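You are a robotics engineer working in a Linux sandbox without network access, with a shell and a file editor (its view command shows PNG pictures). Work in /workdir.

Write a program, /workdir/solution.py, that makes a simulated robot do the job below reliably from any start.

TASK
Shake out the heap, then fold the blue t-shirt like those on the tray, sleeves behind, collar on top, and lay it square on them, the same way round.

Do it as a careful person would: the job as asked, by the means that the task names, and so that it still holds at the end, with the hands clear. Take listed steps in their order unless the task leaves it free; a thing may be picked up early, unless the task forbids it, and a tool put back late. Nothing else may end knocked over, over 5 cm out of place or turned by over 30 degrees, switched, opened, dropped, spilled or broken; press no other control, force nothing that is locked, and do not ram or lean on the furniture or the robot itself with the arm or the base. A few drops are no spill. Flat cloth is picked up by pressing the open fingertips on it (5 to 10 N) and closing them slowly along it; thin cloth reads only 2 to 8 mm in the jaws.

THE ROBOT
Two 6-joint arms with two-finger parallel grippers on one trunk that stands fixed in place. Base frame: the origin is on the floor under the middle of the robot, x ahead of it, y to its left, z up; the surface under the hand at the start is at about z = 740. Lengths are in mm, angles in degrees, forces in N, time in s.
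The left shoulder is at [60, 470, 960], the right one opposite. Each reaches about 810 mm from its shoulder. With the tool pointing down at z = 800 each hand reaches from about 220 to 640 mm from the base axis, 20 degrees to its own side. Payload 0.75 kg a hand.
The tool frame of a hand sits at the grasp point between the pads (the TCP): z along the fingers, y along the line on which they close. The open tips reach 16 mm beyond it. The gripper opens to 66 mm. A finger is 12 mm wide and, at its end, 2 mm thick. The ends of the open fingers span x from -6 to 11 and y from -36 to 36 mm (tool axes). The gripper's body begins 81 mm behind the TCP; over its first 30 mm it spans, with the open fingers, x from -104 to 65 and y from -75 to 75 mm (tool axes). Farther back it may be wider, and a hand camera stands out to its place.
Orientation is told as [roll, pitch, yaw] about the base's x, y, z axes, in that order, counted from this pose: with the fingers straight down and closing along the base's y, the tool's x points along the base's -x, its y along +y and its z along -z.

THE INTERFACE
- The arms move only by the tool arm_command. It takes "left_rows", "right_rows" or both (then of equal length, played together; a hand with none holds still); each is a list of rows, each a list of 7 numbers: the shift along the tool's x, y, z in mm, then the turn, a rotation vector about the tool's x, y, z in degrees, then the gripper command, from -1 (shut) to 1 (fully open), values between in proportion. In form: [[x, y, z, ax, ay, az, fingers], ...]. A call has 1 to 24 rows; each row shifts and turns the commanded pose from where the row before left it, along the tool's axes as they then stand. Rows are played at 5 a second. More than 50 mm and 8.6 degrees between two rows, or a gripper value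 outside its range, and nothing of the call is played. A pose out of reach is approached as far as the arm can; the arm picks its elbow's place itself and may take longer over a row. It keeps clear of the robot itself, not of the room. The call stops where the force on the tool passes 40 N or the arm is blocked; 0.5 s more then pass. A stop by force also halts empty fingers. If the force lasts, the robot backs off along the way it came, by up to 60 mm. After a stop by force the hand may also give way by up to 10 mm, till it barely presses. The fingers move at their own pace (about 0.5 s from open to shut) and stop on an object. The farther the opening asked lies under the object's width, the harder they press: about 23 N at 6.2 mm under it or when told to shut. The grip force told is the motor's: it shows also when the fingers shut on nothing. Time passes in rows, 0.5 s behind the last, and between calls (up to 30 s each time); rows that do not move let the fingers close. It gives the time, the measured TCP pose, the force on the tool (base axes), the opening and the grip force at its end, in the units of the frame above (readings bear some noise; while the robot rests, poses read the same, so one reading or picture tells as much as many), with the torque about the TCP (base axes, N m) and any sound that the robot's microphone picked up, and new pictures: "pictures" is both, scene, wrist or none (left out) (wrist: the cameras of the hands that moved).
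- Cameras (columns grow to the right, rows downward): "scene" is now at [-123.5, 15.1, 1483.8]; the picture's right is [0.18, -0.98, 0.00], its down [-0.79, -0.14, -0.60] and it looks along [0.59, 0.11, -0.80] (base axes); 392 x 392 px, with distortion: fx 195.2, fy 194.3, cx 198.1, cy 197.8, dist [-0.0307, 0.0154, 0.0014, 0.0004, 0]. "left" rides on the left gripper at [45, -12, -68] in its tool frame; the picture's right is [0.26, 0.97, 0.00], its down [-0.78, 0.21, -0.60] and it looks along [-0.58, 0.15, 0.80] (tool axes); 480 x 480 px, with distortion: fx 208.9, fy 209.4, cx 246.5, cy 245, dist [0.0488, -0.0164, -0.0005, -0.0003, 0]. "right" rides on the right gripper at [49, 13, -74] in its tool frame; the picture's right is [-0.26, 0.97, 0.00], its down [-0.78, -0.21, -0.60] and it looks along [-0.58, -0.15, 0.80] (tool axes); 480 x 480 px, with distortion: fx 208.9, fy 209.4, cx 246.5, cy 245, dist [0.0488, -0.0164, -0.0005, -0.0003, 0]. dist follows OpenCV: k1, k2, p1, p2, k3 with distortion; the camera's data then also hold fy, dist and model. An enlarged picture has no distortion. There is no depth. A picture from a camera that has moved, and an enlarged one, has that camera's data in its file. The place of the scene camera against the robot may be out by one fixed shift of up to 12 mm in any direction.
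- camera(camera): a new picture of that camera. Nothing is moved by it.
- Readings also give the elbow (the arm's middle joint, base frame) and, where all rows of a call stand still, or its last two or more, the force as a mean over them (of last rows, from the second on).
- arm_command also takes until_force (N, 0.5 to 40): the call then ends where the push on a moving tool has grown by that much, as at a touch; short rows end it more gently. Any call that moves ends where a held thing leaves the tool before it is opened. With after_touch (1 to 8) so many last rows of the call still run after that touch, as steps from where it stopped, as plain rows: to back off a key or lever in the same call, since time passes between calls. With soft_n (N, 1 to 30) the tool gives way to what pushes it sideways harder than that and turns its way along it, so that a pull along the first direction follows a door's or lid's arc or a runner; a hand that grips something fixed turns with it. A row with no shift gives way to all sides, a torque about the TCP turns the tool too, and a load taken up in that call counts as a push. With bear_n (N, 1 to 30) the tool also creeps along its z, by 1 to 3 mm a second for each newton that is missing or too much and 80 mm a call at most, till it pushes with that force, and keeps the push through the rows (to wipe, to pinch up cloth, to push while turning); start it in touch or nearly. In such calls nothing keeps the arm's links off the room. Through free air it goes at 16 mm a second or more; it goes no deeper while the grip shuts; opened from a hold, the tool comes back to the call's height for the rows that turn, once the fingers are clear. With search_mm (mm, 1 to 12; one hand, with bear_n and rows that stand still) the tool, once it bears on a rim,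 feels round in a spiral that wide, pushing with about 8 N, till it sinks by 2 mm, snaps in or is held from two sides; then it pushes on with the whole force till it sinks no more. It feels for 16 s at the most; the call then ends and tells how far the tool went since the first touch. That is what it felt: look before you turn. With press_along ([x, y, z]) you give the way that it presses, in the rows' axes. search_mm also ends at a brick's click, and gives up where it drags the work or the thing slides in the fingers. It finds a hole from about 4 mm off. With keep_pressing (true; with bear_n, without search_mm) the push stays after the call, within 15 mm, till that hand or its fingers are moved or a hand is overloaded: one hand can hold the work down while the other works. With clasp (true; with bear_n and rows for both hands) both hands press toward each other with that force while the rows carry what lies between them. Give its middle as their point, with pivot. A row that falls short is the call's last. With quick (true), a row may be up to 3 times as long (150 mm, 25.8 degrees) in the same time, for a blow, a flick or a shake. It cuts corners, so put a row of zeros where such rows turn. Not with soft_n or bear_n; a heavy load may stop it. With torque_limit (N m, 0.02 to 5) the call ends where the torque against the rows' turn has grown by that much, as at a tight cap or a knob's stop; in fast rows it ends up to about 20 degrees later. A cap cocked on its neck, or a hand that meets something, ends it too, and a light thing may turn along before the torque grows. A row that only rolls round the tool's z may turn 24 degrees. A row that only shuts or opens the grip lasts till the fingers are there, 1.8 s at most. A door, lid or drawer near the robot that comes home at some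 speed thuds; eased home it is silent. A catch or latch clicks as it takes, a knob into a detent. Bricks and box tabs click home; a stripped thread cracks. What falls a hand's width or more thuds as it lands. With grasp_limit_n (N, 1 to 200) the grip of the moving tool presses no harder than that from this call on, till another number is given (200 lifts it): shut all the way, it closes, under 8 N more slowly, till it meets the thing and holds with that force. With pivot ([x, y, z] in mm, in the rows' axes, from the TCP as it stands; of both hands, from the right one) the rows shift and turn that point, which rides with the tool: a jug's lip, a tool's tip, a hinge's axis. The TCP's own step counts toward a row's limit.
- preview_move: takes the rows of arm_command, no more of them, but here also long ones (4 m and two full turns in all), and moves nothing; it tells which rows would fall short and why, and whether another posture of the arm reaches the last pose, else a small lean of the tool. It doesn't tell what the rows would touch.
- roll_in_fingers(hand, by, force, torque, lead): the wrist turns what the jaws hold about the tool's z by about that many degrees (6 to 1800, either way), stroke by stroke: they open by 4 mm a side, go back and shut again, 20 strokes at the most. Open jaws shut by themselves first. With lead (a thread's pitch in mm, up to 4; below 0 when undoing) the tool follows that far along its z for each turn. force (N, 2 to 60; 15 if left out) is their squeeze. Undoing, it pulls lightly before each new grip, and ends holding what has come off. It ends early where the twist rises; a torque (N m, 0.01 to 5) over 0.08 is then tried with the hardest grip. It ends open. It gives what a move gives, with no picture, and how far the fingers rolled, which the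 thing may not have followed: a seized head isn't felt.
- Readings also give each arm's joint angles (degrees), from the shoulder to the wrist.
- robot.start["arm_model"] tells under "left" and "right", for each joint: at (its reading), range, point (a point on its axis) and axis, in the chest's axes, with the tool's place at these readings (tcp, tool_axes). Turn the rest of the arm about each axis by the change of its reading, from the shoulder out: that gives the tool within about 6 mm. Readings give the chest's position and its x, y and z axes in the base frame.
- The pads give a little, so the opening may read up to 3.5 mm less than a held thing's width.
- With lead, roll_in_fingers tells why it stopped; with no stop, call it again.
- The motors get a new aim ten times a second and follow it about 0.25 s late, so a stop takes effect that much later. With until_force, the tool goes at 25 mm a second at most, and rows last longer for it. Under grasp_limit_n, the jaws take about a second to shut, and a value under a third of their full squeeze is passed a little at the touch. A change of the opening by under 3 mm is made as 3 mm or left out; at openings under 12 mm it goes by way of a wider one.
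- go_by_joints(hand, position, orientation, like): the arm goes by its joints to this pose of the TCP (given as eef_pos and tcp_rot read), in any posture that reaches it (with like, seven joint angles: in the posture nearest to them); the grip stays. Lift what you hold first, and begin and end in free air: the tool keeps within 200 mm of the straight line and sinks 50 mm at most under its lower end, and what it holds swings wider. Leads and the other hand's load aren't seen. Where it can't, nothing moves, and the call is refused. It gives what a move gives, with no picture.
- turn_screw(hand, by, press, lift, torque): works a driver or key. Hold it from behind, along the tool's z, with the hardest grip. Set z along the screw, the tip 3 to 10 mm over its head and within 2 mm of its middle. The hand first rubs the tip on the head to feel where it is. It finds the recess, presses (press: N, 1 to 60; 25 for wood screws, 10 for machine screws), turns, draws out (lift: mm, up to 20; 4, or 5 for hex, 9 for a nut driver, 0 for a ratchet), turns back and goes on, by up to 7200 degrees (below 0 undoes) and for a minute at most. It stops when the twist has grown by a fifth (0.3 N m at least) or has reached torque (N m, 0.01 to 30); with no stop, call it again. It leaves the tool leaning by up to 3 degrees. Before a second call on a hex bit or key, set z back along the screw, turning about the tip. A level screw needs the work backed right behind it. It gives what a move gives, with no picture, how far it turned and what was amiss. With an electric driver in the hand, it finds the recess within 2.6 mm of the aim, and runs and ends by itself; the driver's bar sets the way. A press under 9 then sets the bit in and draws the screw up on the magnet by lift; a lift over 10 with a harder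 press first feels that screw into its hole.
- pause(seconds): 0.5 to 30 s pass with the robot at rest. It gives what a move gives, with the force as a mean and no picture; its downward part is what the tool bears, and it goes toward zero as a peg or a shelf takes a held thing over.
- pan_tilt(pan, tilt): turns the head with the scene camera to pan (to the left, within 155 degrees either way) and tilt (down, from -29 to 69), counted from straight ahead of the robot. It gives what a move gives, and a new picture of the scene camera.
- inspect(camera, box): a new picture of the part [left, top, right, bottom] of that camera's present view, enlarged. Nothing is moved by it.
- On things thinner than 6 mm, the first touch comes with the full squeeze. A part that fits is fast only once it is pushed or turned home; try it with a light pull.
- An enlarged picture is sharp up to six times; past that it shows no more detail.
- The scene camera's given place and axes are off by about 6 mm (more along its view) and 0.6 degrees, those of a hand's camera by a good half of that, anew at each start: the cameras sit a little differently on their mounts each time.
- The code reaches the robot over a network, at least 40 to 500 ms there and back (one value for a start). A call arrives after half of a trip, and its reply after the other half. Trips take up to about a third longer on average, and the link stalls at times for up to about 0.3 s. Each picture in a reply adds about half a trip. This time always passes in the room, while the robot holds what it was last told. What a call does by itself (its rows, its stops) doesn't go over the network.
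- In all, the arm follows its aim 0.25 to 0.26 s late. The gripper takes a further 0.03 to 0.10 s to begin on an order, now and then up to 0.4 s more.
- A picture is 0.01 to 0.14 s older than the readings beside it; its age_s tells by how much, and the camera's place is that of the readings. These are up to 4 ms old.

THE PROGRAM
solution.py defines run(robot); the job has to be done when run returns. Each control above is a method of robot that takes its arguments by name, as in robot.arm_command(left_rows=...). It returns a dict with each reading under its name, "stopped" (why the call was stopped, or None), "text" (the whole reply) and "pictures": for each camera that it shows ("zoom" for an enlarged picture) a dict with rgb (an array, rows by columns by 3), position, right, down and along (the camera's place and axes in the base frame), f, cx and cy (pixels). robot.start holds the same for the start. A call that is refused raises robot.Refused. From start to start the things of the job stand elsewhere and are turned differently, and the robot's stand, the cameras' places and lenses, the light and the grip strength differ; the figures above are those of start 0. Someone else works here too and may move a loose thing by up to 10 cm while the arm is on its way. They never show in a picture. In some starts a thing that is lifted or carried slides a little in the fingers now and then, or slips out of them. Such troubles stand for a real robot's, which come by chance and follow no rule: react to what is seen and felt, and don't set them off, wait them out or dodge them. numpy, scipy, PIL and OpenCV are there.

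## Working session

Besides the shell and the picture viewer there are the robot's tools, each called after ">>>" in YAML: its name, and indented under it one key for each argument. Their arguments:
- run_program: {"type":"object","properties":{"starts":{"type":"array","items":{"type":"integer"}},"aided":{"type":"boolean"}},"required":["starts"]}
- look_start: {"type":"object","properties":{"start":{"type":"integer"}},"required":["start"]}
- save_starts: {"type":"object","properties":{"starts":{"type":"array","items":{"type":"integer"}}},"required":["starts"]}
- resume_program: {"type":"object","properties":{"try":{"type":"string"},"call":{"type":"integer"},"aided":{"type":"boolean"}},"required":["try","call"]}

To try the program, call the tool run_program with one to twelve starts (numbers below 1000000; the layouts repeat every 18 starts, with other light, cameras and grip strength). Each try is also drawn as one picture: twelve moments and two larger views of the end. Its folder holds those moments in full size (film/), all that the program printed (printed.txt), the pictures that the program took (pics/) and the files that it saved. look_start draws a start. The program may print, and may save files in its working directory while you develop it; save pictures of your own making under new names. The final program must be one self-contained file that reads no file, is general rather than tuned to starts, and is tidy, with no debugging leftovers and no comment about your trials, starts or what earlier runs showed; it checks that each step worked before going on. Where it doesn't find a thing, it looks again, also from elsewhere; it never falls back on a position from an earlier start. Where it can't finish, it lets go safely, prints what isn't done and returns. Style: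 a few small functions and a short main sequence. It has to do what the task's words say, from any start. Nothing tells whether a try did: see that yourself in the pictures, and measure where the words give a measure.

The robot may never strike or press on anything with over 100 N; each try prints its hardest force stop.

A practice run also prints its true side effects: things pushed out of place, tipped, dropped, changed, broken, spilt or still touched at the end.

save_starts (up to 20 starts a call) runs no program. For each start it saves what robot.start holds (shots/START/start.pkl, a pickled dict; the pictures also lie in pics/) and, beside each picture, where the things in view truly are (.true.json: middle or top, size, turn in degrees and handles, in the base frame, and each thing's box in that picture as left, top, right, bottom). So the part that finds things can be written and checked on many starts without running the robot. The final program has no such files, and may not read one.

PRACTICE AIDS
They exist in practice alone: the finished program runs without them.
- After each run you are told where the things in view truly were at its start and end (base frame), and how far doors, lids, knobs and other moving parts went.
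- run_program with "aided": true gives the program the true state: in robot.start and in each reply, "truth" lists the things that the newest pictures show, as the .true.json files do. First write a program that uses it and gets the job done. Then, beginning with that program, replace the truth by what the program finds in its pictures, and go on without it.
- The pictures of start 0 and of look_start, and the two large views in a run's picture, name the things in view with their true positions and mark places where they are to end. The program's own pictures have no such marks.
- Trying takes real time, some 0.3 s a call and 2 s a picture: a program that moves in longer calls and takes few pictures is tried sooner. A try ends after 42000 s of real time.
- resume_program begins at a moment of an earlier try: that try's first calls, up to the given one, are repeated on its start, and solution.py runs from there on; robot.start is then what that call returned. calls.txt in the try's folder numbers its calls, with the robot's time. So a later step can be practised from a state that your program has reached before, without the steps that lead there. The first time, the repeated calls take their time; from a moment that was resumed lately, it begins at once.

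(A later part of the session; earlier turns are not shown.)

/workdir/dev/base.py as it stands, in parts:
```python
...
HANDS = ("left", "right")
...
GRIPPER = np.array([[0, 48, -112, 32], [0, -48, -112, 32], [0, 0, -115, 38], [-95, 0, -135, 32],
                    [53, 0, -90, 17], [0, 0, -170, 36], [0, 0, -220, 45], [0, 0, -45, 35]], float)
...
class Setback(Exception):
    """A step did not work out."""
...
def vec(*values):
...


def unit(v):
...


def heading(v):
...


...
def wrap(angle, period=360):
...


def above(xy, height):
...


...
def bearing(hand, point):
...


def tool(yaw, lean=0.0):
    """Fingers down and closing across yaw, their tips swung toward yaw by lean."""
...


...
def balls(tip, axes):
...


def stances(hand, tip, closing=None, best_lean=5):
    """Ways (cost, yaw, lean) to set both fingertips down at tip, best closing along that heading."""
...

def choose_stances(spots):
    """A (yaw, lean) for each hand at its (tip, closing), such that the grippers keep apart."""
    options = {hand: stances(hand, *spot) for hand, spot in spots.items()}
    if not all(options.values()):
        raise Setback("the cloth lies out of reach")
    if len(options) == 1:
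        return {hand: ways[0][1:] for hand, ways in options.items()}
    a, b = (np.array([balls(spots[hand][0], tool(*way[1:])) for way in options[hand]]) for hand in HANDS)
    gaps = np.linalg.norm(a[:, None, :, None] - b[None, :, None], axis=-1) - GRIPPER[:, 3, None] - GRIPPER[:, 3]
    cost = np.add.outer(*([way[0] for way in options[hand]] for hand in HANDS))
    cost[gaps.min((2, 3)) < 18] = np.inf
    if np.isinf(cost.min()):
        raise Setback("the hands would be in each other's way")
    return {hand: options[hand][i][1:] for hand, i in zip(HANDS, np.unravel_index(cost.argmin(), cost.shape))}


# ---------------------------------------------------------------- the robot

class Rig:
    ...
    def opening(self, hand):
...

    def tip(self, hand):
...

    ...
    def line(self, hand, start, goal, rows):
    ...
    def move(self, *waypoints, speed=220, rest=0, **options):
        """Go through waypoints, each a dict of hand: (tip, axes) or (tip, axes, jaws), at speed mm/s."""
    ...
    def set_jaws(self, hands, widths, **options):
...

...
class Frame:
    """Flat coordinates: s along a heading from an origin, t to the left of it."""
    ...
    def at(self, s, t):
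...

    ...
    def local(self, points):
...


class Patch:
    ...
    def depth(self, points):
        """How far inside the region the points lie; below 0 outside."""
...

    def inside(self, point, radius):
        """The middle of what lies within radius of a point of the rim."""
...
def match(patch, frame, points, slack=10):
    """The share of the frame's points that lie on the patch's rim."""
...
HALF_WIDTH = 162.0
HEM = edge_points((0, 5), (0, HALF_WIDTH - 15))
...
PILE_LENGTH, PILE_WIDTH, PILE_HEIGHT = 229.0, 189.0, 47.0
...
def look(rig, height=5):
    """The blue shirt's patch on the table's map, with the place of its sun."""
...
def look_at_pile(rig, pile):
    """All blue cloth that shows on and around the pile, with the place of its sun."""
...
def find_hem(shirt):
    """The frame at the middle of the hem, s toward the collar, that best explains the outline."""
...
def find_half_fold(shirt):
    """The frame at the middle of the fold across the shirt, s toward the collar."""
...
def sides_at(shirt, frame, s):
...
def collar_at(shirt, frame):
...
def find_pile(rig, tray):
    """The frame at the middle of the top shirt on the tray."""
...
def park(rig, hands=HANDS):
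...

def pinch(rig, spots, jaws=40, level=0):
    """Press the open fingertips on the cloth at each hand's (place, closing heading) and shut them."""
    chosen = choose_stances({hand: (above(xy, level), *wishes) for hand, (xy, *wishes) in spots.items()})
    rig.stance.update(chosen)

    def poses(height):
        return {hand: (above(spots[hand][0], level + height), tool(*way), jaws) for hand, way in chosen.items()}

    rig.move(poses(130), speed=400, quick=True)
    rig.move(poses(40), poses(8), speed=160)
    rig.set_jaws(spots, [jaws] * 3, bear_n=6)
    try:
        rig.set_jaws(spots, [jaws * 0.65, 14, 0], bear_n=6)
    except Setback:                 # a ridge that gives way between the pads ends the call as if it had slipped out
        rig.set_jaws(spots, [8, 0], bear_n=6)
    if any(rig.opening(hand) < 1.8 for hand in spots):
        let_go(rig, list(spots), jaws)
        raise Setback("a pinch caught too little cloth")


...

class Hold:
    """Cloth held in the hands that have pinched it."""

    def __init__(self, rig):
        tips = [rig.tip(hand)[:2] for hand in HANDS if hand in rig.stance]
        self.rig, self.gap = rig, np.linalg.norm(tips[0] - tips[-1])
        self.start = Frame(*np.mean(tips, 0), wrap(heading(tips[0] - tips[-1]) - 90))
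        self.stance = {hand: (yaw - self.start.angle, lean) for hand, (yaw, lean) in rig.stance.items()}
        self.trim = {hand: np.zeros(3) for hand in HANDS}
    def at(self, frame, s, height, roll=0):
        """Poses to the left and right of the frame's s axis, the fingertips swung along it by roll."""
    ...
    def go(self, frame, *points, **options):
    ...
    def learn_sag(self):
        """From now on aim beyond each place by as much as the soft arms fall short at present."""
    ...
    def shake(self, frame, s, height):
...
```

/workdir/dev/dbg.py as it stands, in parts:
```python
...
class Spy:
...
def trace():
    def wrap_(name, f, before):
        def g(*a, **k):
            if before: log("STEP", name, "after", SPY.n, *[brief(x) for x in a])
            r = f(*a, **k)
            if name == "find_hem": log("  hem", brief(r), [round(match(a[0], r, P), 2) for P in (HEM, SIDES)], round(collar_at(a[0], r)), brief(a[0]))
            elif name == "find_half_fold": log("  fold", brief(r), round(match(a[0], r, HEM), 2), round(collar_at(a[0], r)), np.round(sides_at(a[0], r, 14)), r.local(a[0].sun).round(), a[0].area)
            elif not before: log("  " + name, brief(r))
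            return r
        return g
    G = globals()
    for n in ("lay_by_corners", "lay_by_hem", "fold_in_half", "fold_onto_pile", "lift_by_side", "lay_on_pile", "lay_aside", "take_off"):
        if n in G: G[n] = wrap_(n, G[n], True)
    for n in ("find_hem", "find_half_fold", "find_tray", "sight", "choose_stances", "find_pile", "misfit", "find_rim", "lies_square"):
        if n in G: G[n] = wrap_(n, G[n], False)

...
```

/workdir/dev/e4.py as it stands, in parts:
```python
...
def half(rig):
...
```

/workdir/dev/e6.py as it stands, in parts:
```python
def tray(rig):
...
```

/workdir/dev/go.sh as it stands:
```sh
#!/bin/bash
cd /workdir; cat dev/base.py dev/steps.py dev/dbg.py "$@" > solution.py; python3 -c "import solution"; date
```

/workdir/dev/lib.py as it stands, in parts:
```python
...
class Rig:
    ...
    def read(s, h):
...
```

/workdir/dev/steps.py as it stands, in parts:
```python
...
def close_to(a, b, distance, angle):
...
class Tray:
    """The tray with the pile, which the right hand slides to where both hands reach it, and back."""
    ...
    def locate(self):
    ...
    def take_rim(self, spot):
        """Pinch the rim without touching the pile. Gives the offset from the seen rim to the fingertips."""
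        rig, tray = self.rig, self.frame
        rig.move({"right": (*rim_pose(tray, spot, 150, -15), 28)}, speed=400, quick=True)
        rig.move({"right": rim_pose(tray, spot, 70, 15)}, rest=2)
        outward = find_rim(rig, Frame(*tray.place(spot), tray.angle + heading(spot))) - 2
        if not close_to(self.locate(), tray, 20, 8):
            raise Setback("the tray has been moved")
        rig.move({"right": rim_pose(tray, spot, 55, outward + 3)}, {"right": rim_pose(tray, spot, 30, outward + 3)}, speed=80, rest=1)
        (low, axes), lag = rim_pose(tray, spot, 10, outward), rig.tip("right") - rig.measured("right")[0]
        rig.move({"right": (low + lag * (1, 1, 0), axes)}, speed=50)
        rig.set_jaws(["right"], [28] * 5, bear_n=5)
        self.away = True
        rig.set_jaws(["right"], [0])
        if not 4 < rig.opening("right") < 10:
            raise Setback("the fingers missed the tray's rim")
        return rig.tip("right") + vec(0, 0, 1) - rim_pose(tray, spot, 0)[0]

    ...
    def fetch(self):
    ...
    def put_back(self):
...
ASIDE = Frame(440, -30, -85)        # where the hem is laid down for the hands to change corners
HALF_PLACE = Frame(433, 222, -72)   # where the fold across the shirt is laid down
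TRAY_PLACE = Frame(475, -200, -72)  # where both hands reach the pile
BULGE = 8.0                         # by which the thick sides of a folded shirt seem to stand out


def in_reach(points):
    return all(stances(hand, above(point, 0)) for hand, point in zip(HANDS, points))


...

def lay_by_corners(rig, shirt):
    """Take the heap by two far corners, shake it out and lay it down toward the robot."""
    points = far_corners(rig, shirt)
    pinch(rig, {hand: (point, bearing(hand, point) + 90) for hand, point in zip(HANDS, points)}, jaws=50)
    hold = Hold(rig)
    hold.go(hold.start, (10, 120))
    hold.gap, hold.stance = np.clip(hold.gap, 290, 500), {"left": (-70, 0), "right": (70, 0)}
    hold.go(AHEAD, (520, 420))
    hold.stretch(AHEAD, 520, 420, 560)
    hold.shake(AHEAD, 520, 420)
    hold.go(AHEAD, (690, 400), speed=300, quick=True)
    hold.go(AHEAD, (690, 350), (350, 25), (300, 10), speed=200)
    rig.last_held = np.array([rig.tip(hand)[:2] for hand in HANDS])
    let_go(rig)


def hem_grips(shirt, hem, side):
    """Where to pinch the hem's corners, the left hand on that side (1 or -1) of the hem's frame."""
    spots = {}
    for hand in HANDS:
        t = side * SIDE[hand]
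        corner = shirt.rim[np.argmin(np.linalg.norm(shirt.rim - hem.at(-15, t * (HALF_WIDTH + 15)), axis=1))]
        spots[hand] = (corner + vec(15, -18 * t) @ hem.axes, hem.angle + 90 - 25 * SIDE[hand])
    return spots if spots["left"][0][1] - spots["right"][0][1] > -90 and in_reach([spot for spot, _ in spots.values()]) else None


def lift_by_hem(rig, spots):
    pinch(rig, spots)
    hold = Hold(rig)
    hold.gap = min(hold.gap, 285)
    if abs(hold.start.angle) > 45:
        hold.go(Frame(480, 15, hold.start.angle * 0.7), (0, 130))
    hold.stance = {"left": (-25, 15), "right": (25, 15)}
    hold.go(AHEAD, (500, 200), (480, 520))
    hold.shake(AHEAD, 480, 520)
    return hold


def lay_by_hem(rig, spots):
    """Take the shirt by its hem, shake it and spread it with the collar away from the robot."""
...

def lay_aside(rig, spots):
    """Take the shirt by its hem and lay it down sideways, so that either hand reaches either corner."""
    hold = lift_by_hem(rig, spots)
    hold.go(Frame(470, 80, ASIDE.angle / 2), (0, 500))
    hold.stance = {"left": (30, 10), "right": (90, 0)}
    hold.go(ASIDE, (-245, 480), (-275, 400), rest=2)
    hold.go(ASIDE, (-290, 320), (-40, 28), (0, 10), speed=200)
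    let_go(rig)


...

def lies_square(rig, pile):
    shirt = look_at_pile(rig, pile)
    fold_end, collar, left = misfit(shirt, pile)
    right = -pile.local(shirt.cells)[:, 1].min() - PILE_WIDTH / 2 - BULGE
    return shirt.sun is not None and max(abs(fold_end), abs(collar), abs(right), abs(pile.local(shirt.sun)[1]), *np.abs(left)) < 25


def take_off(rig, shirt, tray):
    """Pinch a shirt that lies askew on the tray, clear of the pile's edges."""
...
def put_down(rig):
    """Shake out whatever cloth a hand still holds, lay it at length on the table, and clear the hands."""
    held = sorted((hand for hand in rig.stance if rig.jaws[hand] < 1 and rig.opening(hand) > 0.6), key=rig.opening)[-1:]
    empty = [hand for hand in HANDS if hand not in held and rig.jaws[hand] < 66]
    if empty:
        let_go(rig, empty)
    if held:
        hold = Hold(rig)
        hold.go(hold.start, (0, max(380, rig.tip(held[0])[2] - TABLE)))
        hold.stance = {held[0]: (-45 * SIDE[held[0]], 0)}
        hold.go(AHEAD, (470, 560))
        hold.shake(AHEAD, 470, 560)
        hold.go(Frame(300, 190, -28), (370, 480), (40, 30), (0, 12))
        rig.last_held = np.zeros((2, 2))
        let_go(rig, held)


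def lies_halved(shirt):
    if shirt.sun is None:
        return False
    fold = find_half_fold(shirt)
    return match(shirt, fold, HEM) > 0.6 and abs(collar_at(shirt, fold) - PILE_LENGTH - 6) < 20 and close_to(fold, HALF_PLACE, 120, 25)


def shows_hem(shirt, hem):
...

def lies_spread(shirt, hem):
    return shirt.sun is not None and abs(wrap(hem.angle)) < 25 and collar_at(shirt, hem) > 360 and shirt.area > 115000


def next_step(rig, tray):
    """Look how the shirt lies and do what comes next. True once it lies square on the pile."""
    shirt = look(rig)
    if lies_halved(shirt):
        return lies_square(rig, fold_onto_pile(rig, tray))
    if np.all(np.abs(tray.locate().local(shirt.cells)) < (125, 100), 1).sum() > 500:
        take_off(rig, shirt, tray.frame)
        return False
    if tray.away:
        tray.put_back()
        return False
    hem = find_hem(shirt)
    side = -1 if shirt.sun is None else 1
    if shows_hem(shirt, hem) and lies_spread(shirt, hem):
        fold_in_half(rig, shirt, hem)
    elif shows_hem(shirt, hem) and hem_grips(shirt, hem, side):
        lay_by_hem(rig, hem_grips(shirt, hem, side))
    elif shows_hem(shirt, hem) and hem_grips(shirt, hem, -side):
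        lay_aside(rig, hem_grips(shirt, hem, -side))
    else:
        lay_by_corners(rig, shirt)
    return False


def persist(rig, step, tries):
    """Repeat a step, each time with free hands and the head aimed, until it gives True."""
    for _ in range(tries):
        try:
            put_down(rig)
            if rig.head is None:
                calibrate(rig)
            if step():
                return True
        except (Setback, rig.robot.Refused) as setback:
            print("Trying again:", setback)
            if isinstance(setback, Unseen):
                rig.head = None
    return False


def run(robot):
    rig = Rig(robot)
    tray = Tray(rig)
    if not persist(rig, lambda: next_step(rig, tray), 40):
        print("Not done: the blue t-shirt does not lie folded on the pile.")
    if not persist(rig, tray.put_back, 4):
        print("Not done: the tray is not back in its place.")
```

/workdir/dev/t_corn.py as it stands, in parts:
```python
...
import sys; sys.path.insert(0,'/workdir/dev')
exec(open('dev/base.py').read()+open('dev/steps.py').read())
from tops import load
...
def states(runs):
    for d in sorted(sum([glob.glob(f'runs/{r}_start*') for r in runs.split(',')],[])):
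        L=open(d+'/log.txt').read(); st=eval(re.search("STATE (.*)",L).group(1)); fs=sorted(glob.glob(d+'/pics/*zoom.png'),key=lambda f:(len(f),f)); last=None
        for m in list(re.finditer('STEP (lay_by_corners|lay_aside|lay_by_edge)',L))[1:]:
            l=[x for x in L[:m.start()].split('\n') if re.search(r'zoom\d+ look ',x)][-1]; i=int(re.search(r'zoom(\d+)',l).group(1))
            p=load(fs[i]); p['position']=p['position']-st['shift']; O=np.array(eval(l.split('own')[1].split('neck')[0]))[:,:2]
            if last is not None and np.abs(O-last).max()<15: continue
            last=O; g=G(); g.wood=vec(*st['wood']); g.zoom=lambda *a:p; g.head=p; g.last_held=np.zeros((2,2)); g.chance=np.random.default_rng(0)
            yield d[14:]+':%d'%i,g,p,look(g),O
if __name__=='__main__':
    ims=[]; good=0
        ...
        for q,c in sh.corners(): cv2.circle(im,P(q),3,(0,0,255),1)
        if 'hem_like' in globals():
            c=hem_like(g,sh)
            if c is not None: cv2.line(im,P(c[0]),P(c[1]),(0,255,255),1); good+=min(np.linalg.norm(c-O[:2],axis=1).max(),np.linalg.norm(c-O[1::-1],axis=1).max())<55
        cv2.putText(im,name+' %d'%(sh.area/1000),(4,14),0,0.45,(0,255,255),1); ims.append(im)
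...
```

```bash
cd /workdir; python3 - <<'EOF'
b=open('dev/base.py').read()
def sub(t,a,z,new):
    i=t.index(a); j=t.index(z,i) if z else len(t); return t[:i]+new+t[j:]
b=sub(b,'def choose_stances(','# ---------------------------------------------------------------- the robot','''def choose_stances(spots, level=0):
    """A (yaw, lean) for each hand at its (place, closing, lean) such that the grippers keep apart, if there is one."""
    options = {hand: stances(hand, above(xy, level), *wishes) for hand, (xy, *wishes) in spots.items()}
    if not all(options.values()):
        return None
    if len(options) == 1:
        return {hand: ways[0][1:] for hand, ways in options.items()}
    a, b = (np.array([balls(above(spots[hand][0], 0), tool(*way[1:])) for way in options[hand]]) for hand in HANDS)
    gaps = np.linalg.norm(a[:, None, :, None] - b[None, :, None], axis=-1) - GRIPPER[:, 3, None] - GRIPPER[:, 3]
    cost = np.add.outer(*([way[0] for way in options[hand]] for hand in HANDS))
    cost[gaps.min((2, 3)) < 18] = np.inf
    if np.isinf(cost.min()):
        return None
    return {hand: options[hand][i][1:] for hand, i in zip(HANDS, np.unravel_index(cost.argmin(), cost.shape))}


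''')
b=sub(b,'def pinch(','class Hold:','''def gather(rig, hands, jaws):
    """Press the open fingertips on the cloth and shut them along it."""
    rig.set_jaws(hands, [jaws] * 3, bear_n=6)
    try:
        rig.set_jaws(hands, [jaws * 0.65, 14, 0], bear_n=6)
    except Setback:                 # a ridge that gives way between the pads ends the call as if it had slipped out
        rig.set_jaws(hands, [8, 0], bear_n=6)


def pinch(rig, spots, jaws=40, level=0, wanted=1.8):
    """Pinch up the cloth at each hand's (place, closing heading, lean), again if it reads thinner than wanted."""
    chosen = choose_stances(spots, level)
    if not chosen:
        raise Setback("the hands cannot get at the cloth")
    rig.stance.update(chosen)

    def poses(height):
        return {hand: (above(spots[hand][0], level + height), tool(*way), jaws) for hand, way in chosen.items()}

    rig.move(poses(130), speed=400, quick=True)
    rig.move(poses(40), poses(8), speed=160)
    gather(rig, spots, jaws)
    for _ in range(2):
        thin = [hand for hand in spots if rig.opening(hand) < wanted]
        if thin:
            gather(rig, thin, jaws)
    if any(rig.opening(hand) < 1.8 for hand in spots):
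        let_go(rig, list(spots), jaws)
        raise Setback("a pinch caught too little cloth")


def let_go(rig, hands=HANDS, jaws=30):
    if len(hands) == 2:
        rig.last_held = np.array([rig.tip(hand)[:2] for hand in HANDS])
    rig.stance = {hand: way for hand, way in rig.stance.items() if hand not in hands}
    rig.set_jaws(hands, [jaws])
    rig.move({hand: (rig.tip(hand) - 45 * rig.aim[hand][1][:, 2], rig.aim[hand][1]) for hand in hands},
             {hand: (rig.tip(hand) - 60 * rig.aim[hand][1][:, 2] + vec(0, 0, 70), rig.aim[hand][1]) for hand in hands})
    park(rig, hands)


''')
open('dev/base.py','w').write(b)

s=open('dev/steps.py').read()
s=s.replace("tray.angle + heading(spot))) - 2","tray.angle + heading(spot))) - 3")
s=sub(s,'def in_reach(','def lay_by_corners(','''def novelty(rig, points):
    """How far the farthest of the points lies from the line along which the cloth was held last."""
    return np.linalg.norm(np.array(points)[:, None] - np.linspace(*rig.last_held), axis=-1).min(1).max()


def corner_grips(rig, shirt, chance):
    """Where to pinch two sharp corners far apart, best other than the last ones; chance varies the choice."""
    def doubt(point, cover):
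        turned_away = unit(point - shirt.inside(point, 35)) @ unit(point - rig.head["position"][:2])
        return 400 * max(cover, 0.32) + 90 * max(turned_away, 0) ** 2 + chance * np.random.random()

    corners = [(shirt.inside(point, 28), doubt(point, cover)) for point, cover in shirt.corners()]
    pairs = [(np.linalg.norm(a - b) + 0.6 * (a[1] - b[1]) + 3 * min(novelty(rig, [a, b]), 140) - da - db, a, b)
             for (a, da), (b, db) in itertools.permutations(corners, 2) if a[1] > b[1]]
    for _, *points in sorted(pairs, key=lambda pair: -pair[0]):
        spots = {hand: (point, bearing(hand, point) + 90) for hand, point in zip(HANDS, points)}
        if choose_stances(spots):
            return spots
    raise Setback("no two corners of the t-shirt are in reach")


''')
s=sub(s,'def lay_by_corners(','    hold = Hold(rig)','''def lay_by_corners(rig, spots):
    """Take the heap by two far corners, shake it out and lay it down toward the robot."""
    pinch(rig, spots, jaws=50)
''')
s=s.replace('''    rig.last_held = np.array([rig.tip(hand)[:2] for hand in HANDS])
    let_go(rig)''','''    let_go(rig)''')
s=s.replace('''> -90 and in_reach([spot for spot, _ in spots.values()]) else None
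''','''> -90 and choose_stances(spots) else None


def edge_grips(rig, shirt):
    """Where to pinch the ends of a straight edge that is as long as the hem, if a new one shows."""
    best, found = 0.55, None
    for (a, _), (b, _) in itertools.permutations(shirt.corners(), 2):
        edge, length = Frame(*(a + b) / 2, heading(a - b) - 90), np.linalg.norm(a - b)
        score = match(shirt, edge, HEM * length / (2 * HALF_WIDTH), 13) - ((length - 310) / 85) ** 2
        if score > best and shirt.depth(edge.at(30, 0)) > 0 and novelty(rig, [a, b]) > 100:
            best, found = score, edge
    return found and (hem_grips(shirt, found, 1) or hem_grips(shirt, found, -1))
''')
s=sub(s,'def lay_aside(','def lies_square(','''def turn_over(rig, spots):
    """Lay the shirt down sideways by its hem, change corners between the hands, and spread it other side up."""
    hold = lift_by_hem(rig, spots)
    hold.go(Frame(470, 80, ASIDE.angle / 2), (0, 500))
    hold.stance = {"left": (30, 10), "right": (90, 0)}
    hold.go(ASIDE, (-245, 480), (-275, 400), rest=2)
    hold.go(ASIDE, (-290, 320), (-40, 28), (0, 10), speed=200)
    let_go(rig)
    spots = hem_grips(look(rig), Frame(*ASIDE.origin, ASIDE.angle + 180), 1)
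    if spots:
        lay_by_hem(rig, spots)


def fold_in_half(rig, shirt, hem):
    """Lift the spread shirt by both sides and lay its upper half down on its lower half."""
    s = collar_at(shirt, hem) - UPPER_HALF
    right, left = sides_at(shirt, hem, s - 35)
    pinch(rig, {"left": (hem.at(s, left - 18), hem.angle), "right": (hem.at(s, right + 18), hem.angle)})
    hold = Hold(rig)
    hold.gap += 8
    hold.go(hold.start, (30, 120))
    hold.go(Frame(510, 10, HALF_PLACE.angle / 2), (0, 310))
    if VARIANT[0]:
        hold.shake(Frame(510, 10, HALF_PLACE.angle / 2), 0, 330)
    hold.go(HALF_PLACE, (240, 300), (265, 270), speed=150, rest=2)
    if VARIANT[0]:
        hold.go(HALF_PLACE, (265, 220), (35, 25), (0, 10), speed=180)
    else:
        hold.go(HALF_PLACE, (270, 220), (235, 160), (170, 145), (35, 25), (0, 10), speed=180)
    let_go(rig)


def lift_by_side(rig, shirt, fold):
    """Lift all layers of the halved shirt along the line of its right side fold."""
    top = collar_at(shirt, fold)
    spots = {"left": (fold.at(17, -98), fold.angle + 90, 40), "right": (fold.at(max(top - 58, 165), -101), fold.angle + 90, -18)}
    pinch(rig, spots, jaws=56, wanted=5.4)
    hold = Hold(rig)
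    hold.gap += 8
    hold.go(hold.start, (35, 130), (70, 400))
    return hold, fold.local(hold.start.origin)[0] - top / 2


def lay_on_pile(hold, pile, shift, farther, turn):
    """Let the hanging left side down on the pile, then draw the front back over it and over the right side."""
    back = Frame(*pile.at(shift, -PILE_WIDTH / 2), pile.angle + 94)
    across = Frame(*back.at(farther, 2 * -turn), pile.angle + 91 + turn)
    top = PILE_HEIGHT
    hold.go(across, (45, top + 370), speed=180, rest=3)
    hold.learn_sag()
    hold.go(across, (50, top + 323), (215, top + 160), speed=130)
    hold.learn_sag()
    hold.go(back, (125, top + 130, 12), (80, top + 70, 24), (35, top + 24, 30), speed=110)
    hold.learn_sag()
    hold.go(back, (7, top + 14, 30), speed=60)
    return back


def misfit(shirt, pile):
    """How far the shirt is seen beyond the pile: at its fold end, at its collar, and along its left side."""
    along = pile.local(shirt.cells)[:, 0]
    left = vec(*[sides_at(shirt, pile, s)[1] for s in range(-90, 51, 35)]) - PILE_WIDTH / 2 - BULGE
    return -along.min() - PILE_LENGTH / 2 - BULGE, along.max() - PILE_LENGTH / 2, left


def fold_onto_pile(rig, tray):
    """Fold both sides behind the halved shirt while laying it on the pile, and lift it again if it lies askew."""
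    tray.fetch()
    place, pile = tray.frame, find_pile(rig, tray.frame)
    shirt = look(rig, 8)
    if not lies_halved(shirt):
        raise Setback("the t-shirt has been moved")
    hold, off_middle = lift_by_side(rig, shirt, find_half_fold(shirt))
    correction = vec(off_middle + 9, 0, 0)
    for _ in range(3):
        back = lay_on_pile(hold, pile, *correction)
        fold_end, collar, left = misfit(look_at_pile(rig, pile), pile)
        if fold_end + collar > 15 or not close_to(tray.locate(), place, 18, 6):
            break
        if max(abs(fold_end), abs(collar), *np.abs(left)) < 21:
            let_go(rig, jaws=20)
            return pile
        correction += np.clip([(fold_end - collar) / 2, -left.mean(), 0.3 * (left[0] - left[-1])], (-20, -25, -6), (20, 25, 6))
        hold.go(back, (60, PILE_HEIGHT + 110, 15), (110, PILE_HEIGHT + 230), (50, PILE_HEIGHT + 390))
        hold.go(hold.start, (70, 420))
        hold.shake(hold.start, 70, 420)
    raise Setback("the t-shirt does not come to lie square on the pile")


''')
s=s.replace('''BULGE = 8.0 ''','''VARIANT = [0]
UPPER_HALF = PILE_LENGTH - 3        # from the fold across the shirt to its collar
BULGE = 8.0 ''')
s=s.replace("abs(collar_at(shirt, fold) - PILE_LENGTH - 6) < 20","abs(collar_at(shirt, fold) - PILE_LENGTH) < 20")
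s=sub(s,'def lies_spread(','def persist(','''def lies_spread(shirt, hem):
    """Whether the shirt lies at full length with its hem toward the robot and both sleeves out."""
    across = hem.local(shirt.cells)[:, 1]
    return abs(wrap(hem.angle)) < 25 and collar_at(shirt, hem) > 375 and min(across.max(), -across.min()) > 185


def spread_further(rig, shirt, turn):
    """Take the shirt by the best grip that shows. Every few turns that is by its corners, to get out of a rut."""
    hem = find_hem(shirt)
    front = -1 if shirt.sun is None else 1
    if shows_hem(shirt, hem) and lies_spread(shirt, hem):
        if shirt.sun is not None:
            return fold_in_half(rig, shirt, hem)
        if hem_grips(shirt, hem, 1):
            return turn_over(rig, hem_grips(shirt, hem, 1))
    spots = shows_hem(shirt, hem) and (hem_grips(shirt, hem, front) or hem_grips(shirt, hem, -front))
    spots = spots or (shirt.area > 52000 and edge_grips(rig, shirt))
    if spots and turn % 5 != 4:
        return lay_by_hem(rig, spots)
    return lay_by_corners(rig, corner_grips(rig, shirt, min(20 * turn, 120)))


def next_step(rig, tray, turn):
    """Look how the shirt lies and do what comes next. True once it lies square on the pile."""
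    shirt = look(rig)
    if lies_halved(shirt):
        return lies_square(rig, fold_onto_pile(rig, tray))
    if np.all(np.abs(tray.locate().local(shirt.cells)) < (125, 100), 1).sum() > 500:
        take_off(rig, shirt, tray.frame)
    elif tray.away:
        tray.put_back()
    else:
        spread_further(rig, shirt, turn)
    return False


''')
s=s.replace("for _ in range(tries):","for turn in range(tries):").replace("if step():","if step(turn):").replace("lambda: next_step(rig, tray)","lambda turn: next_step(rig, tray, turn)").replace("persist(rig, tray.put_back, 4)","persist(rig, lambda turn: tray.put_back(), 3)")
open('dev/steps.py','w').write(s)
d=open('dev/dbg.py').read().replace('"lay_aside"','"turn_over"').replace('"choose_stances", ','"edge_grips", ')
open('dev/dbg.py','w').write(d)
t=open('dev/t_corn.py').read()
t=t.replace("if 'hem_like' in globals():\n            c=hem_like(g,sh)\n            if c is not None: cv2.line(im,P(c[0]),P(c[1]),(0,255,255),1);","if 1:\n            g.last_held=np.array([[295,280],[295,-250]]) if sh.area>50000 else np.zeros((2,2)); c,col=spread_further(g,sh,2)\n            if c is not None: c=np.array([c[h][0] for h in HANDS]); cv2.line(im,P(c[0]),P(c[1]),col,2);")
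t=t.replace("if __name__","lay_by_hem=lambda r,s:(s,(0,255,255)); lay_by_corners=lambda r,s:(s,(255,255,255)); turn_over=lambda r,s:(s,(0,0,0)); fold_in_half=lambda *a:(None,0)\nif __name__").replace("lay_aside|lay_by_edge","lay_aside|turn_over")
open('dev/t_corn.py','w').write(t)
EOF
rm -f tmp/a.png; time python3 dev/t_corn.py 019 0,56
```

```text
58 12
real	0m24.742s
user	0m20.638s
sys	0m3.561s
```

View /workdir/tmp/a.png

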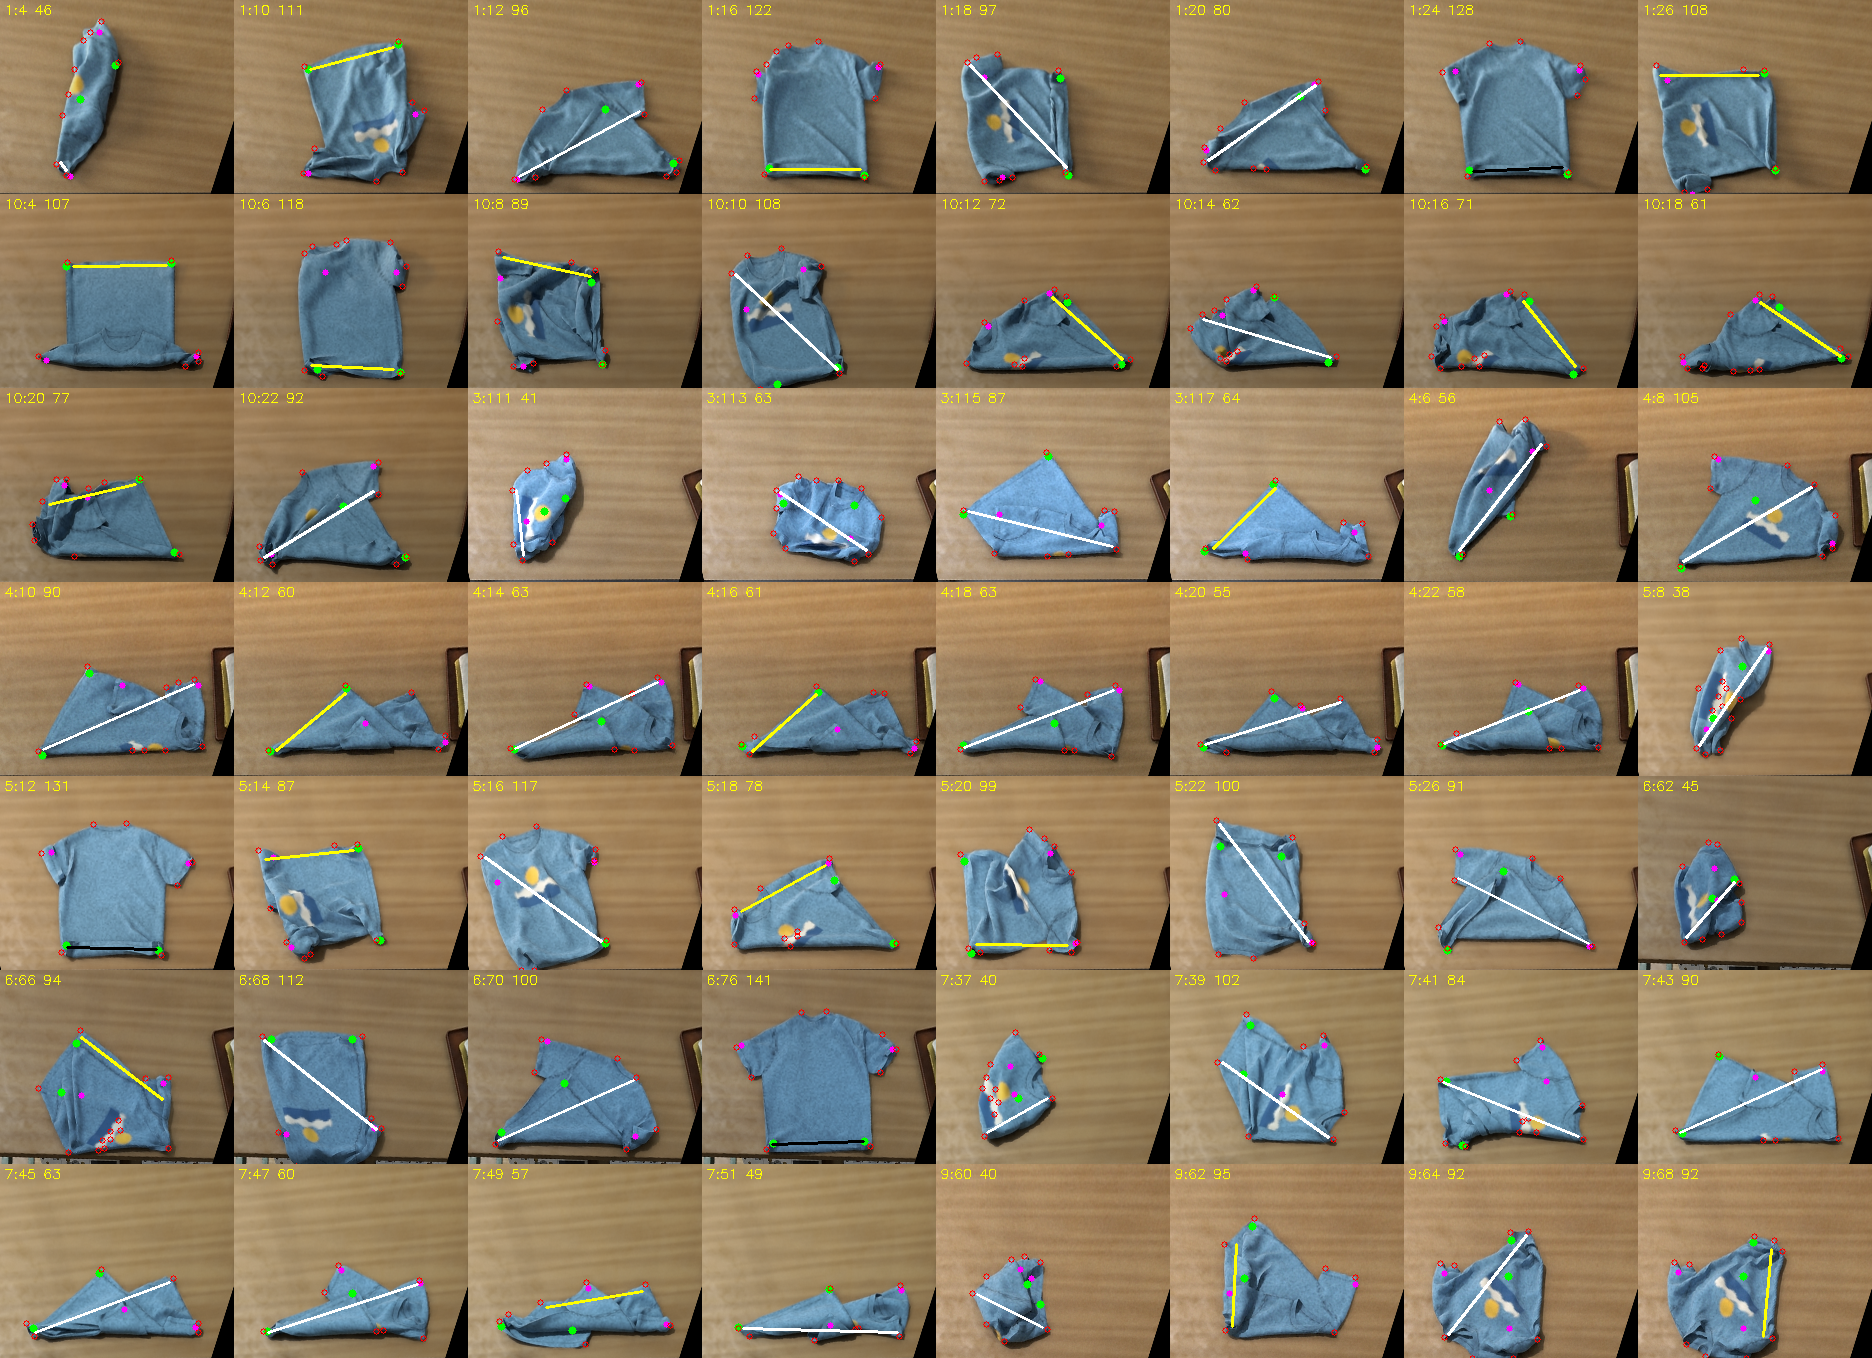

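```bash
cd /workdir && python3 - <<'EOF'
def sub(t,a,z,new):
    i=t.index(a); j=t.index(z,i) if z else len(t); return t[:i]+new+t[j:]
s=open('dev/steps.py').read()
s=sub(s,'def novelty(','def lay_by_corners(','''def corner_grips(rig, shirt, chance):
    """Where to pinch two sharp corners: far apart but not diagonally, and off the line that was held last."""
    def doubt(point, cover):
        turned_away = unit(point - shirt.inside(point, 35)) @ unit(point - rig.head["position"][:2])
        return 400 * max(cover, 0.32) + 90 * max(turned_away, 0) ** 2 + chance * np.random.random()

    def merit(a, b):
        apart = np.linalg.norm(a - b)
        fresh = np.linalg.norm(np.linspace(*rig.last_held) - np.array([[a], [b]]), axis=-1).min(1).max()
        along_edge = apart > 260 and np.all(np.abs(shirt.depth(np.linspace(a, b)) - 10) < 16)
        return min(apart, 350, 800 - apart) + 0.6 * min(a[1] - b[1], 250) + min(fresh, 250) + 130 * along_edge

    corners = [(shirt.inside(point, 28), doubt(point, cover)) for point, cover in shirt.corners()]
    pairs = [(merit(a, b) - da - db, a, b) for (a, da), (b, db) in itertools.permutations(corners, 2) if a[1] > b[1] - 60]
    for _, *points in sorted(pairs, key=lambda pair: -pair[0]):
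        spots = {hand: (point, bearing(hand, point) + 90) for hand, point in zip(HANDS, points)}
        if choose_stances(spots):
            return spots
    raise Setback("no two corners of the t-shirt are in reach")


''')
s=sub(s,'def edge_grips(','def lift_by_hem(','')
s=sub(s,'def spread_further(','def persist(','''def choose_step(rig, shirt, history):
    """The step that suits how the shirt lies on the table, and where to pinch for it."""
    hem = find_hem(shirt)
    front = -1 if shirt.sun is None else 1
    if shows_hem(shirt, hem):
        if lies_spread(shirt, hem):
            return fold_in_half, waist_grips(shirt, hem)
        front_up, back_up = hem_grips(shirt, hem, front), hem_grips(shirt, hem, -front)
        if back_up and not front_up and collar_at(shirt, hem) > 375:
            return turn_over, back_up
        if (front_up or back_up) and history[-2:] != [lay_by_hem] * 2:
            return lay_by_hem, front_up or back_up
    return lay_by_corners, corner_grips(rig, shirt, min(15 * len(history), 120))


def next_step(rig, tray, history):
    """Look how the shirt lies and do what comes next. True once it lies square on the pile."""
    shirt = look(rig)
    if lies_halved(shirt):
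        return lies_square(rig, fold_onto_pile(rig, tray))
    if np.all(np.abs(tray.locate().local(shirt.cells)) < (125, 100), 1).sum() > 500:
        take_off(rig, shirt, tray.frame)
    elif tray.away:
        tray.put_back()
    else:
        step, spots = choose_step(rig, shirt, history)
        history.append(step)
        step(rig, spots)
    return False


''')
s=s.replace("for turn in range(tries):","for _ in range(tries):").replace("if step(turn):","if step():").replace("lambda turn: next_step(rig, tray, turn)","lambda: next_step(rig, tray, history)").replace("lambda turn: tray.put_back()","tray.put_back").replace("    tray = Tray(rig)\n","    tray, history = Tray(rig), []\n")
s=s.replace('''"""Whether the shirt lies at full length with''','''"""Whether the shirt lies front up and at full length, with''').replace('''    return abs(wrap(hem.angle)) < 25 and collar_at(shirt, hem) > 375 and min(across.max(), -across.min()) > 185''','''    sleeves = min(across.max(), -across.min()) > HALF_WIDTH + 22
    return shirt.sun is not None and sleeves and abs(wrap(hem.angle)) < 25 and collar_at(shirt, hem) > 375''')
s=sub(s,'def fold_in_half(','    hold = Hold(rig)','''def waist_grips(shirt, hem):
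    """Where to pinch both sides of the spread shirt for the fold across it."""
    s = collar_at(shirt, hem) - UPPER_HALF
    right, left = sides_at(shirt, hem, s - 35)
    return {"left": (hem.at(s, left - 18), hem.angle), "right": (hem.at(s, right + 18), hem.angle)}


def fold_in_half(rig, spots):
    """Lift the spread shirt by both sides and lay its upper half down on its lower half."""
    pinch(rig, spots)
''')
s=s.replace("hold.go(Frame(300, 190, -28), (370, 480), (40, 30), (0, 12))","hold.go(ALONE[held[0]], (350, 500), rest=2)\n        hold.go(ALONE[held[0]], (350, 430), (40, 30), (0, 12))")
s=s.replace("VARIANT = [0]\n","ALONE = {\"left\": Frame(310, 330, -52), \"right\": Frame(590, 0, 141)}    # where one hand lays the shirt down\nVARIANT = [0]\n")
open('dev/steps.py','w').write(s)
d=open('dev/dbg.py').read().replace('"edge_grips", ','')
open('dev/dbg.py','w').write(d)
t=open('dev/t_corn.py').read()
t=t.replace("c,col=spread_further(g,sh,2)","f,c=choose_step(g,sh,[0]*NH); col={lay_by_hem:(0,255,255),lay_by_corners:(255,255,255)}.get(f,(0,0,0))").replace("if sh.area>50000","if sh.area>50000 and NH")
t=sub(t,"lay_by_hem=lambda","if __name__","NH=int(sys.argv[3])\n").replace("L))[1:]:","L))[slice(1,None) if NH else slice(0,1)]:")
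open('dev/t_corn.py','w').write(t)
EOF
rm -f tmp/a.png; python3 dev/t_corn.py 017,019 0,16 0; cp tmp/a.png tmp/b.png; python3 dev/t_corn.py 019 0,56 2; python3 -c "
import cv2,numpy as np
cv2.imwrite('tmp/a.png',cv2.resize(np.vstack([cv2.imread('tmp/b.png'),cv2.imread('tmp/a.png')]),None,fx=.8,fy=.8,interpolation=cv2.INTER_AREA))"
```

```text
58 11Traceback (most recent call last):
  File "/workdir/dev/t_corn.py", line 19, in <module>
    for name,g,p,sh,O in states(sys.argv[1]):
                         ~~~~~~^^^^^^^^^^^^^
  File "/workdir/dev/t_corn.py", line 9, in states
    L=open(d+'/log.txt').read(); st=eval(re.search("STATE (.*)",L).group(1)); fs=sorted(glob.glob(d+'/pics/*zoom.png'),key=lambda f:(len(f),f)); last=None
                                         ^^^^^^^^^^^^^^^^^^^^^^^^^^^^^^^
AttributeError: 'NoneType' object has no attribute 'group'
cp: cannot stat 'tmp/a.png': No such file or directory
Traceback (most recent call last):
  File "<string>", line 3, in <module>
    cv2.imwrite('tmp/a.png',cv2.resize(np.vstack([cv2.imread('tmp/b.png'),cv2.imread('tmp/a.png')]),None,fx=.8,fy=.8,interpolation=cv2.INTER_AREA))
                                       ~~~~~~~~~^^^^^^^^^^^^^^^^^^^^^^^^^^^^^^^^^^^^^^^^^^^^^^^^^^^
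ValueError: all the input array dimensions except for the concatenation axis must match exactly, but along dimension 1, the array at index 0 has size 1800 and the array at index 1 has size 1872
```

View /workdir/tmp/a.png

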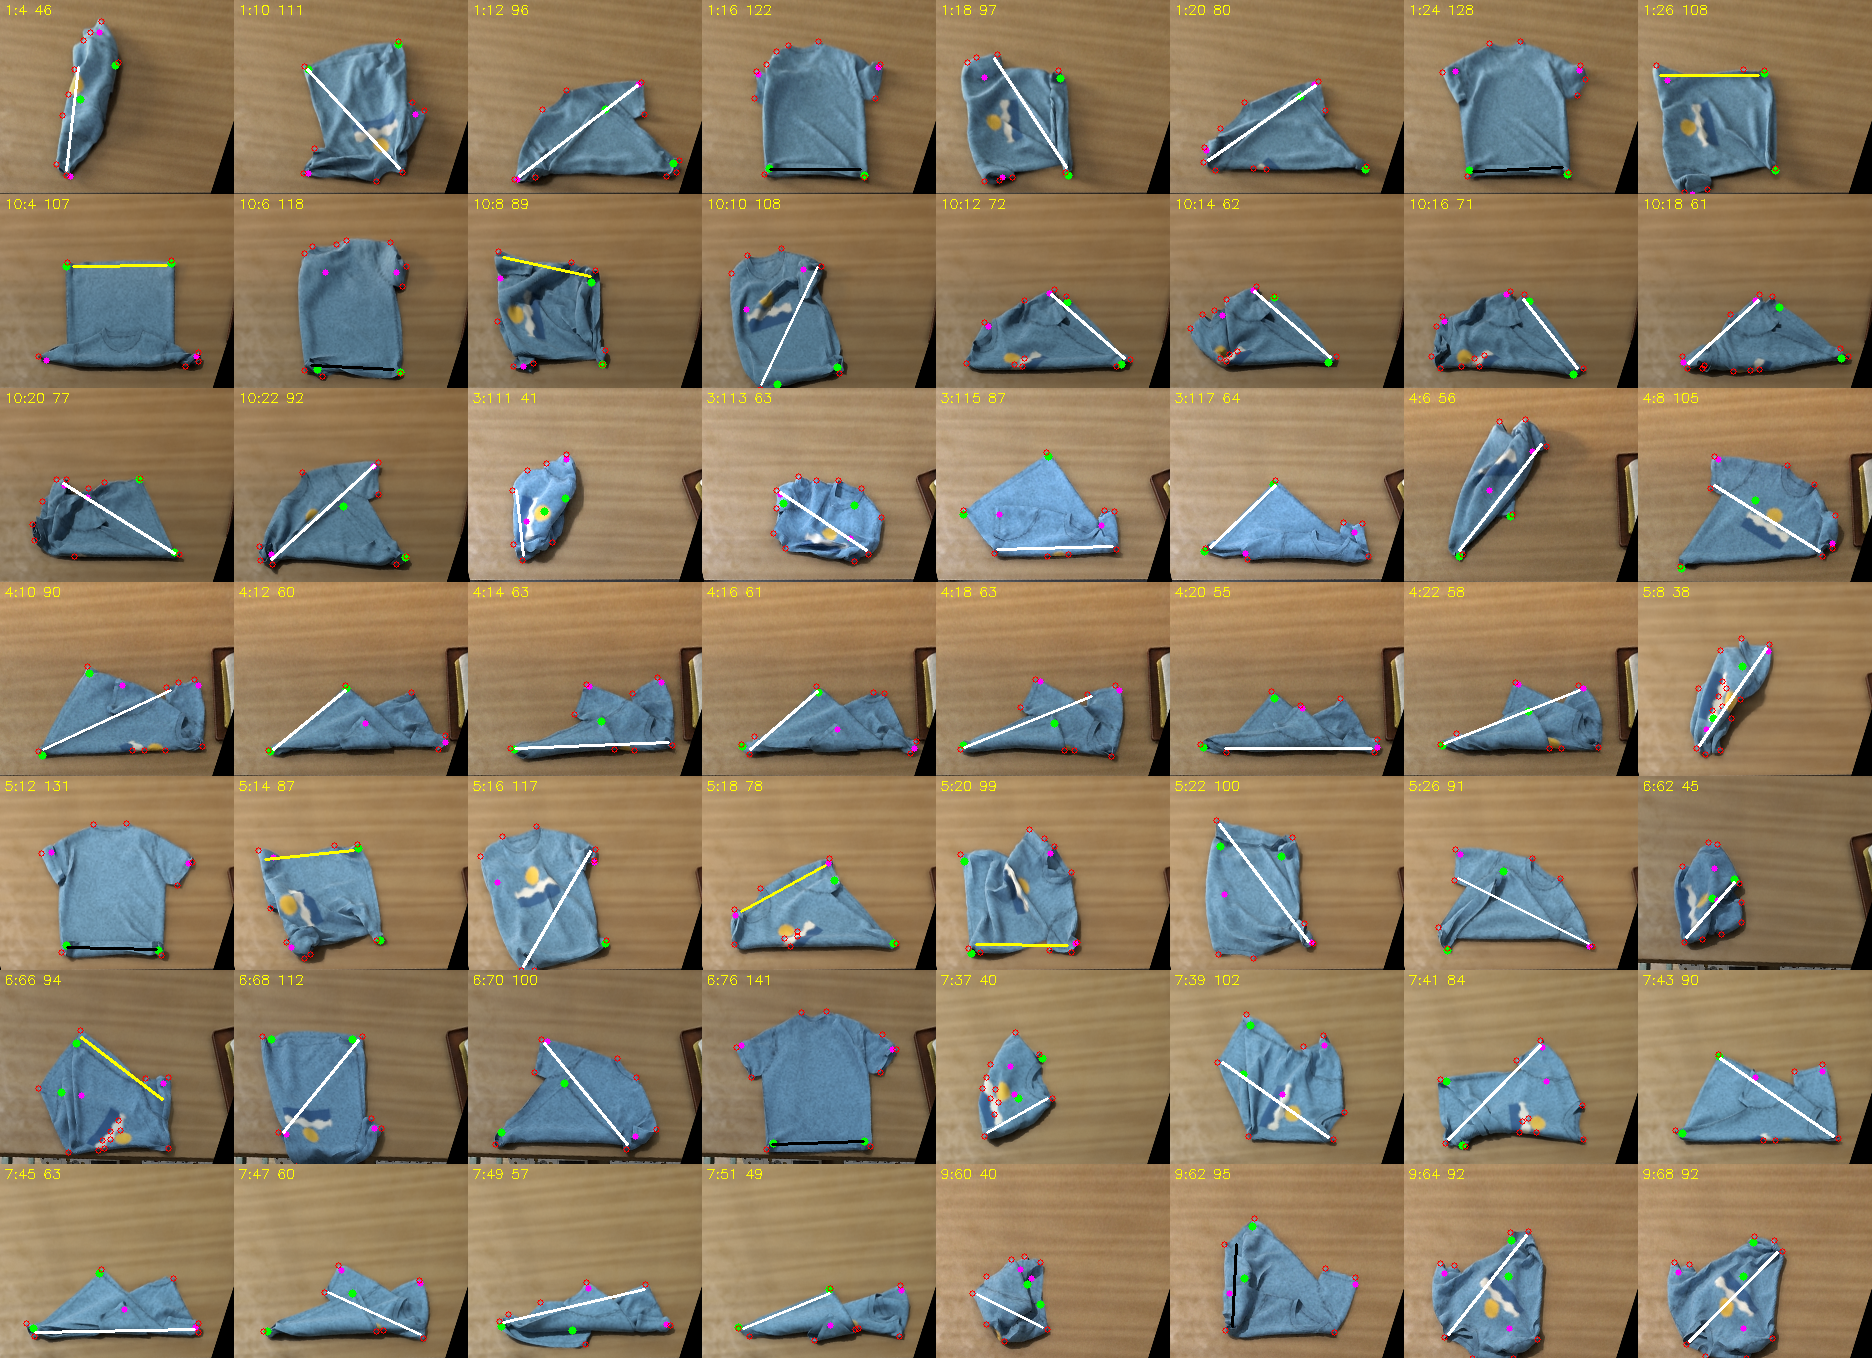

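```bash
cd /workdir && python3 - <<'EOF'
s=open('dev/steps.py').read()
s=s.replace("along_edge = apart > 260 and np.all(np.abs(shirt.depth(np.linspace(a, b)) - 10) < 16)","like_hem = fresh > 100 and 235 < apart < 335 and np.all(np.abs(shirt.depth(np.linspace(a, b)) - 12) < 20)")
s=s.replace("min(apart, 350, 800 - apart) + 0.6 * min(a[1] - b[1], 250) + min(fresh, 250) + 130 * along_edge","min(apart, 350, 1250 - 2 * apart) + 0.6 * min(a[1] - b[1], 250) + min(fresh, 250) + 220 * like_hem")
open('dev/steps.py','w').write(s)
EOF
rm -f tmp/a.png; python3 dev/t_corn.py 019 0,12 0; cp tmp/a.png tmp/b.png; python3 dev/t_corn.py 019 0,56 2; python3 -c "
import cv2,numpy as np
cv2.imwrite('tmp/a.png',cv2.resize(np.vstack([cv2.imread('tmp/b.png'),cv2.imread('tmp/a.png')]),None,fx=.7,fy=.7,interpolation=cv2.INTER_AREA))"; cat dev/e13.py dev/dry.sh
```

```text
12 0
58 15
def run(robot):
    rig = Rig(Spy(robot)); trace(); calibrate(rig)
    log("--aside"); lay_aside(rig, {"left": (vec(290, 155), 65), "right": (vec(290, -130), 115)})
    for ang in (95, 80, 105):
        hem = Frame(*ASIDE.at(10, 0), ang); sp = {h: (hem.at(15, 144 * SIDE[h]), hem.angle + 90 - 25 * SIDE[h]) for h in HANDS}
        lay_by_hem(rig, sp)
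    for h, xy in (("left", vec(450, 150)), ("right", vec(475, -200))):
        log("--put", h); pinch(rig, {h: (xy,)}); put_down(rig)
    for c in ((0, 0, 0), (0, 30, 12), (0, 30, -12), (0, -30, 12)):
        fold = HALF_PLACE; pinch(rig, {"left": (fold.at(24, -98), fold.angle + 90, 40), "right": (fold.at(160, -100), fold.angle + 90, -30)}, jaws=48)
        hold = Hold(rig); hold.gap += 8; hold.go(hold.start, (35, 130), (70, 400)); back = lay_on_pile(hold, TRAY_PLACE, *c)
        hold.go(back, (60, PILE_HEIGHT + 110, 15), (110, PILE_HEIGHT + 230), (70, PILE_HEIGHT + 375)); let_go(rig)
#!/bin/bash
cd /workdir; dev/go.sh $1 >/dev/null; python3 dev/fake.py 013 6 2,3,4,6,6 2 2>&1 | tail -400| cut -c1-130 | sed 's/\. */ /g; s/  */ /g' | awk '{k=$1 $2; if ($1=="CLOSE"||$1=="DECK") k=$1; if ($1=="JOINT"||$1=="CLOSE"||$1=="DECK") {if(n[k]++%4==0) print} else {delete n; print}}'
```

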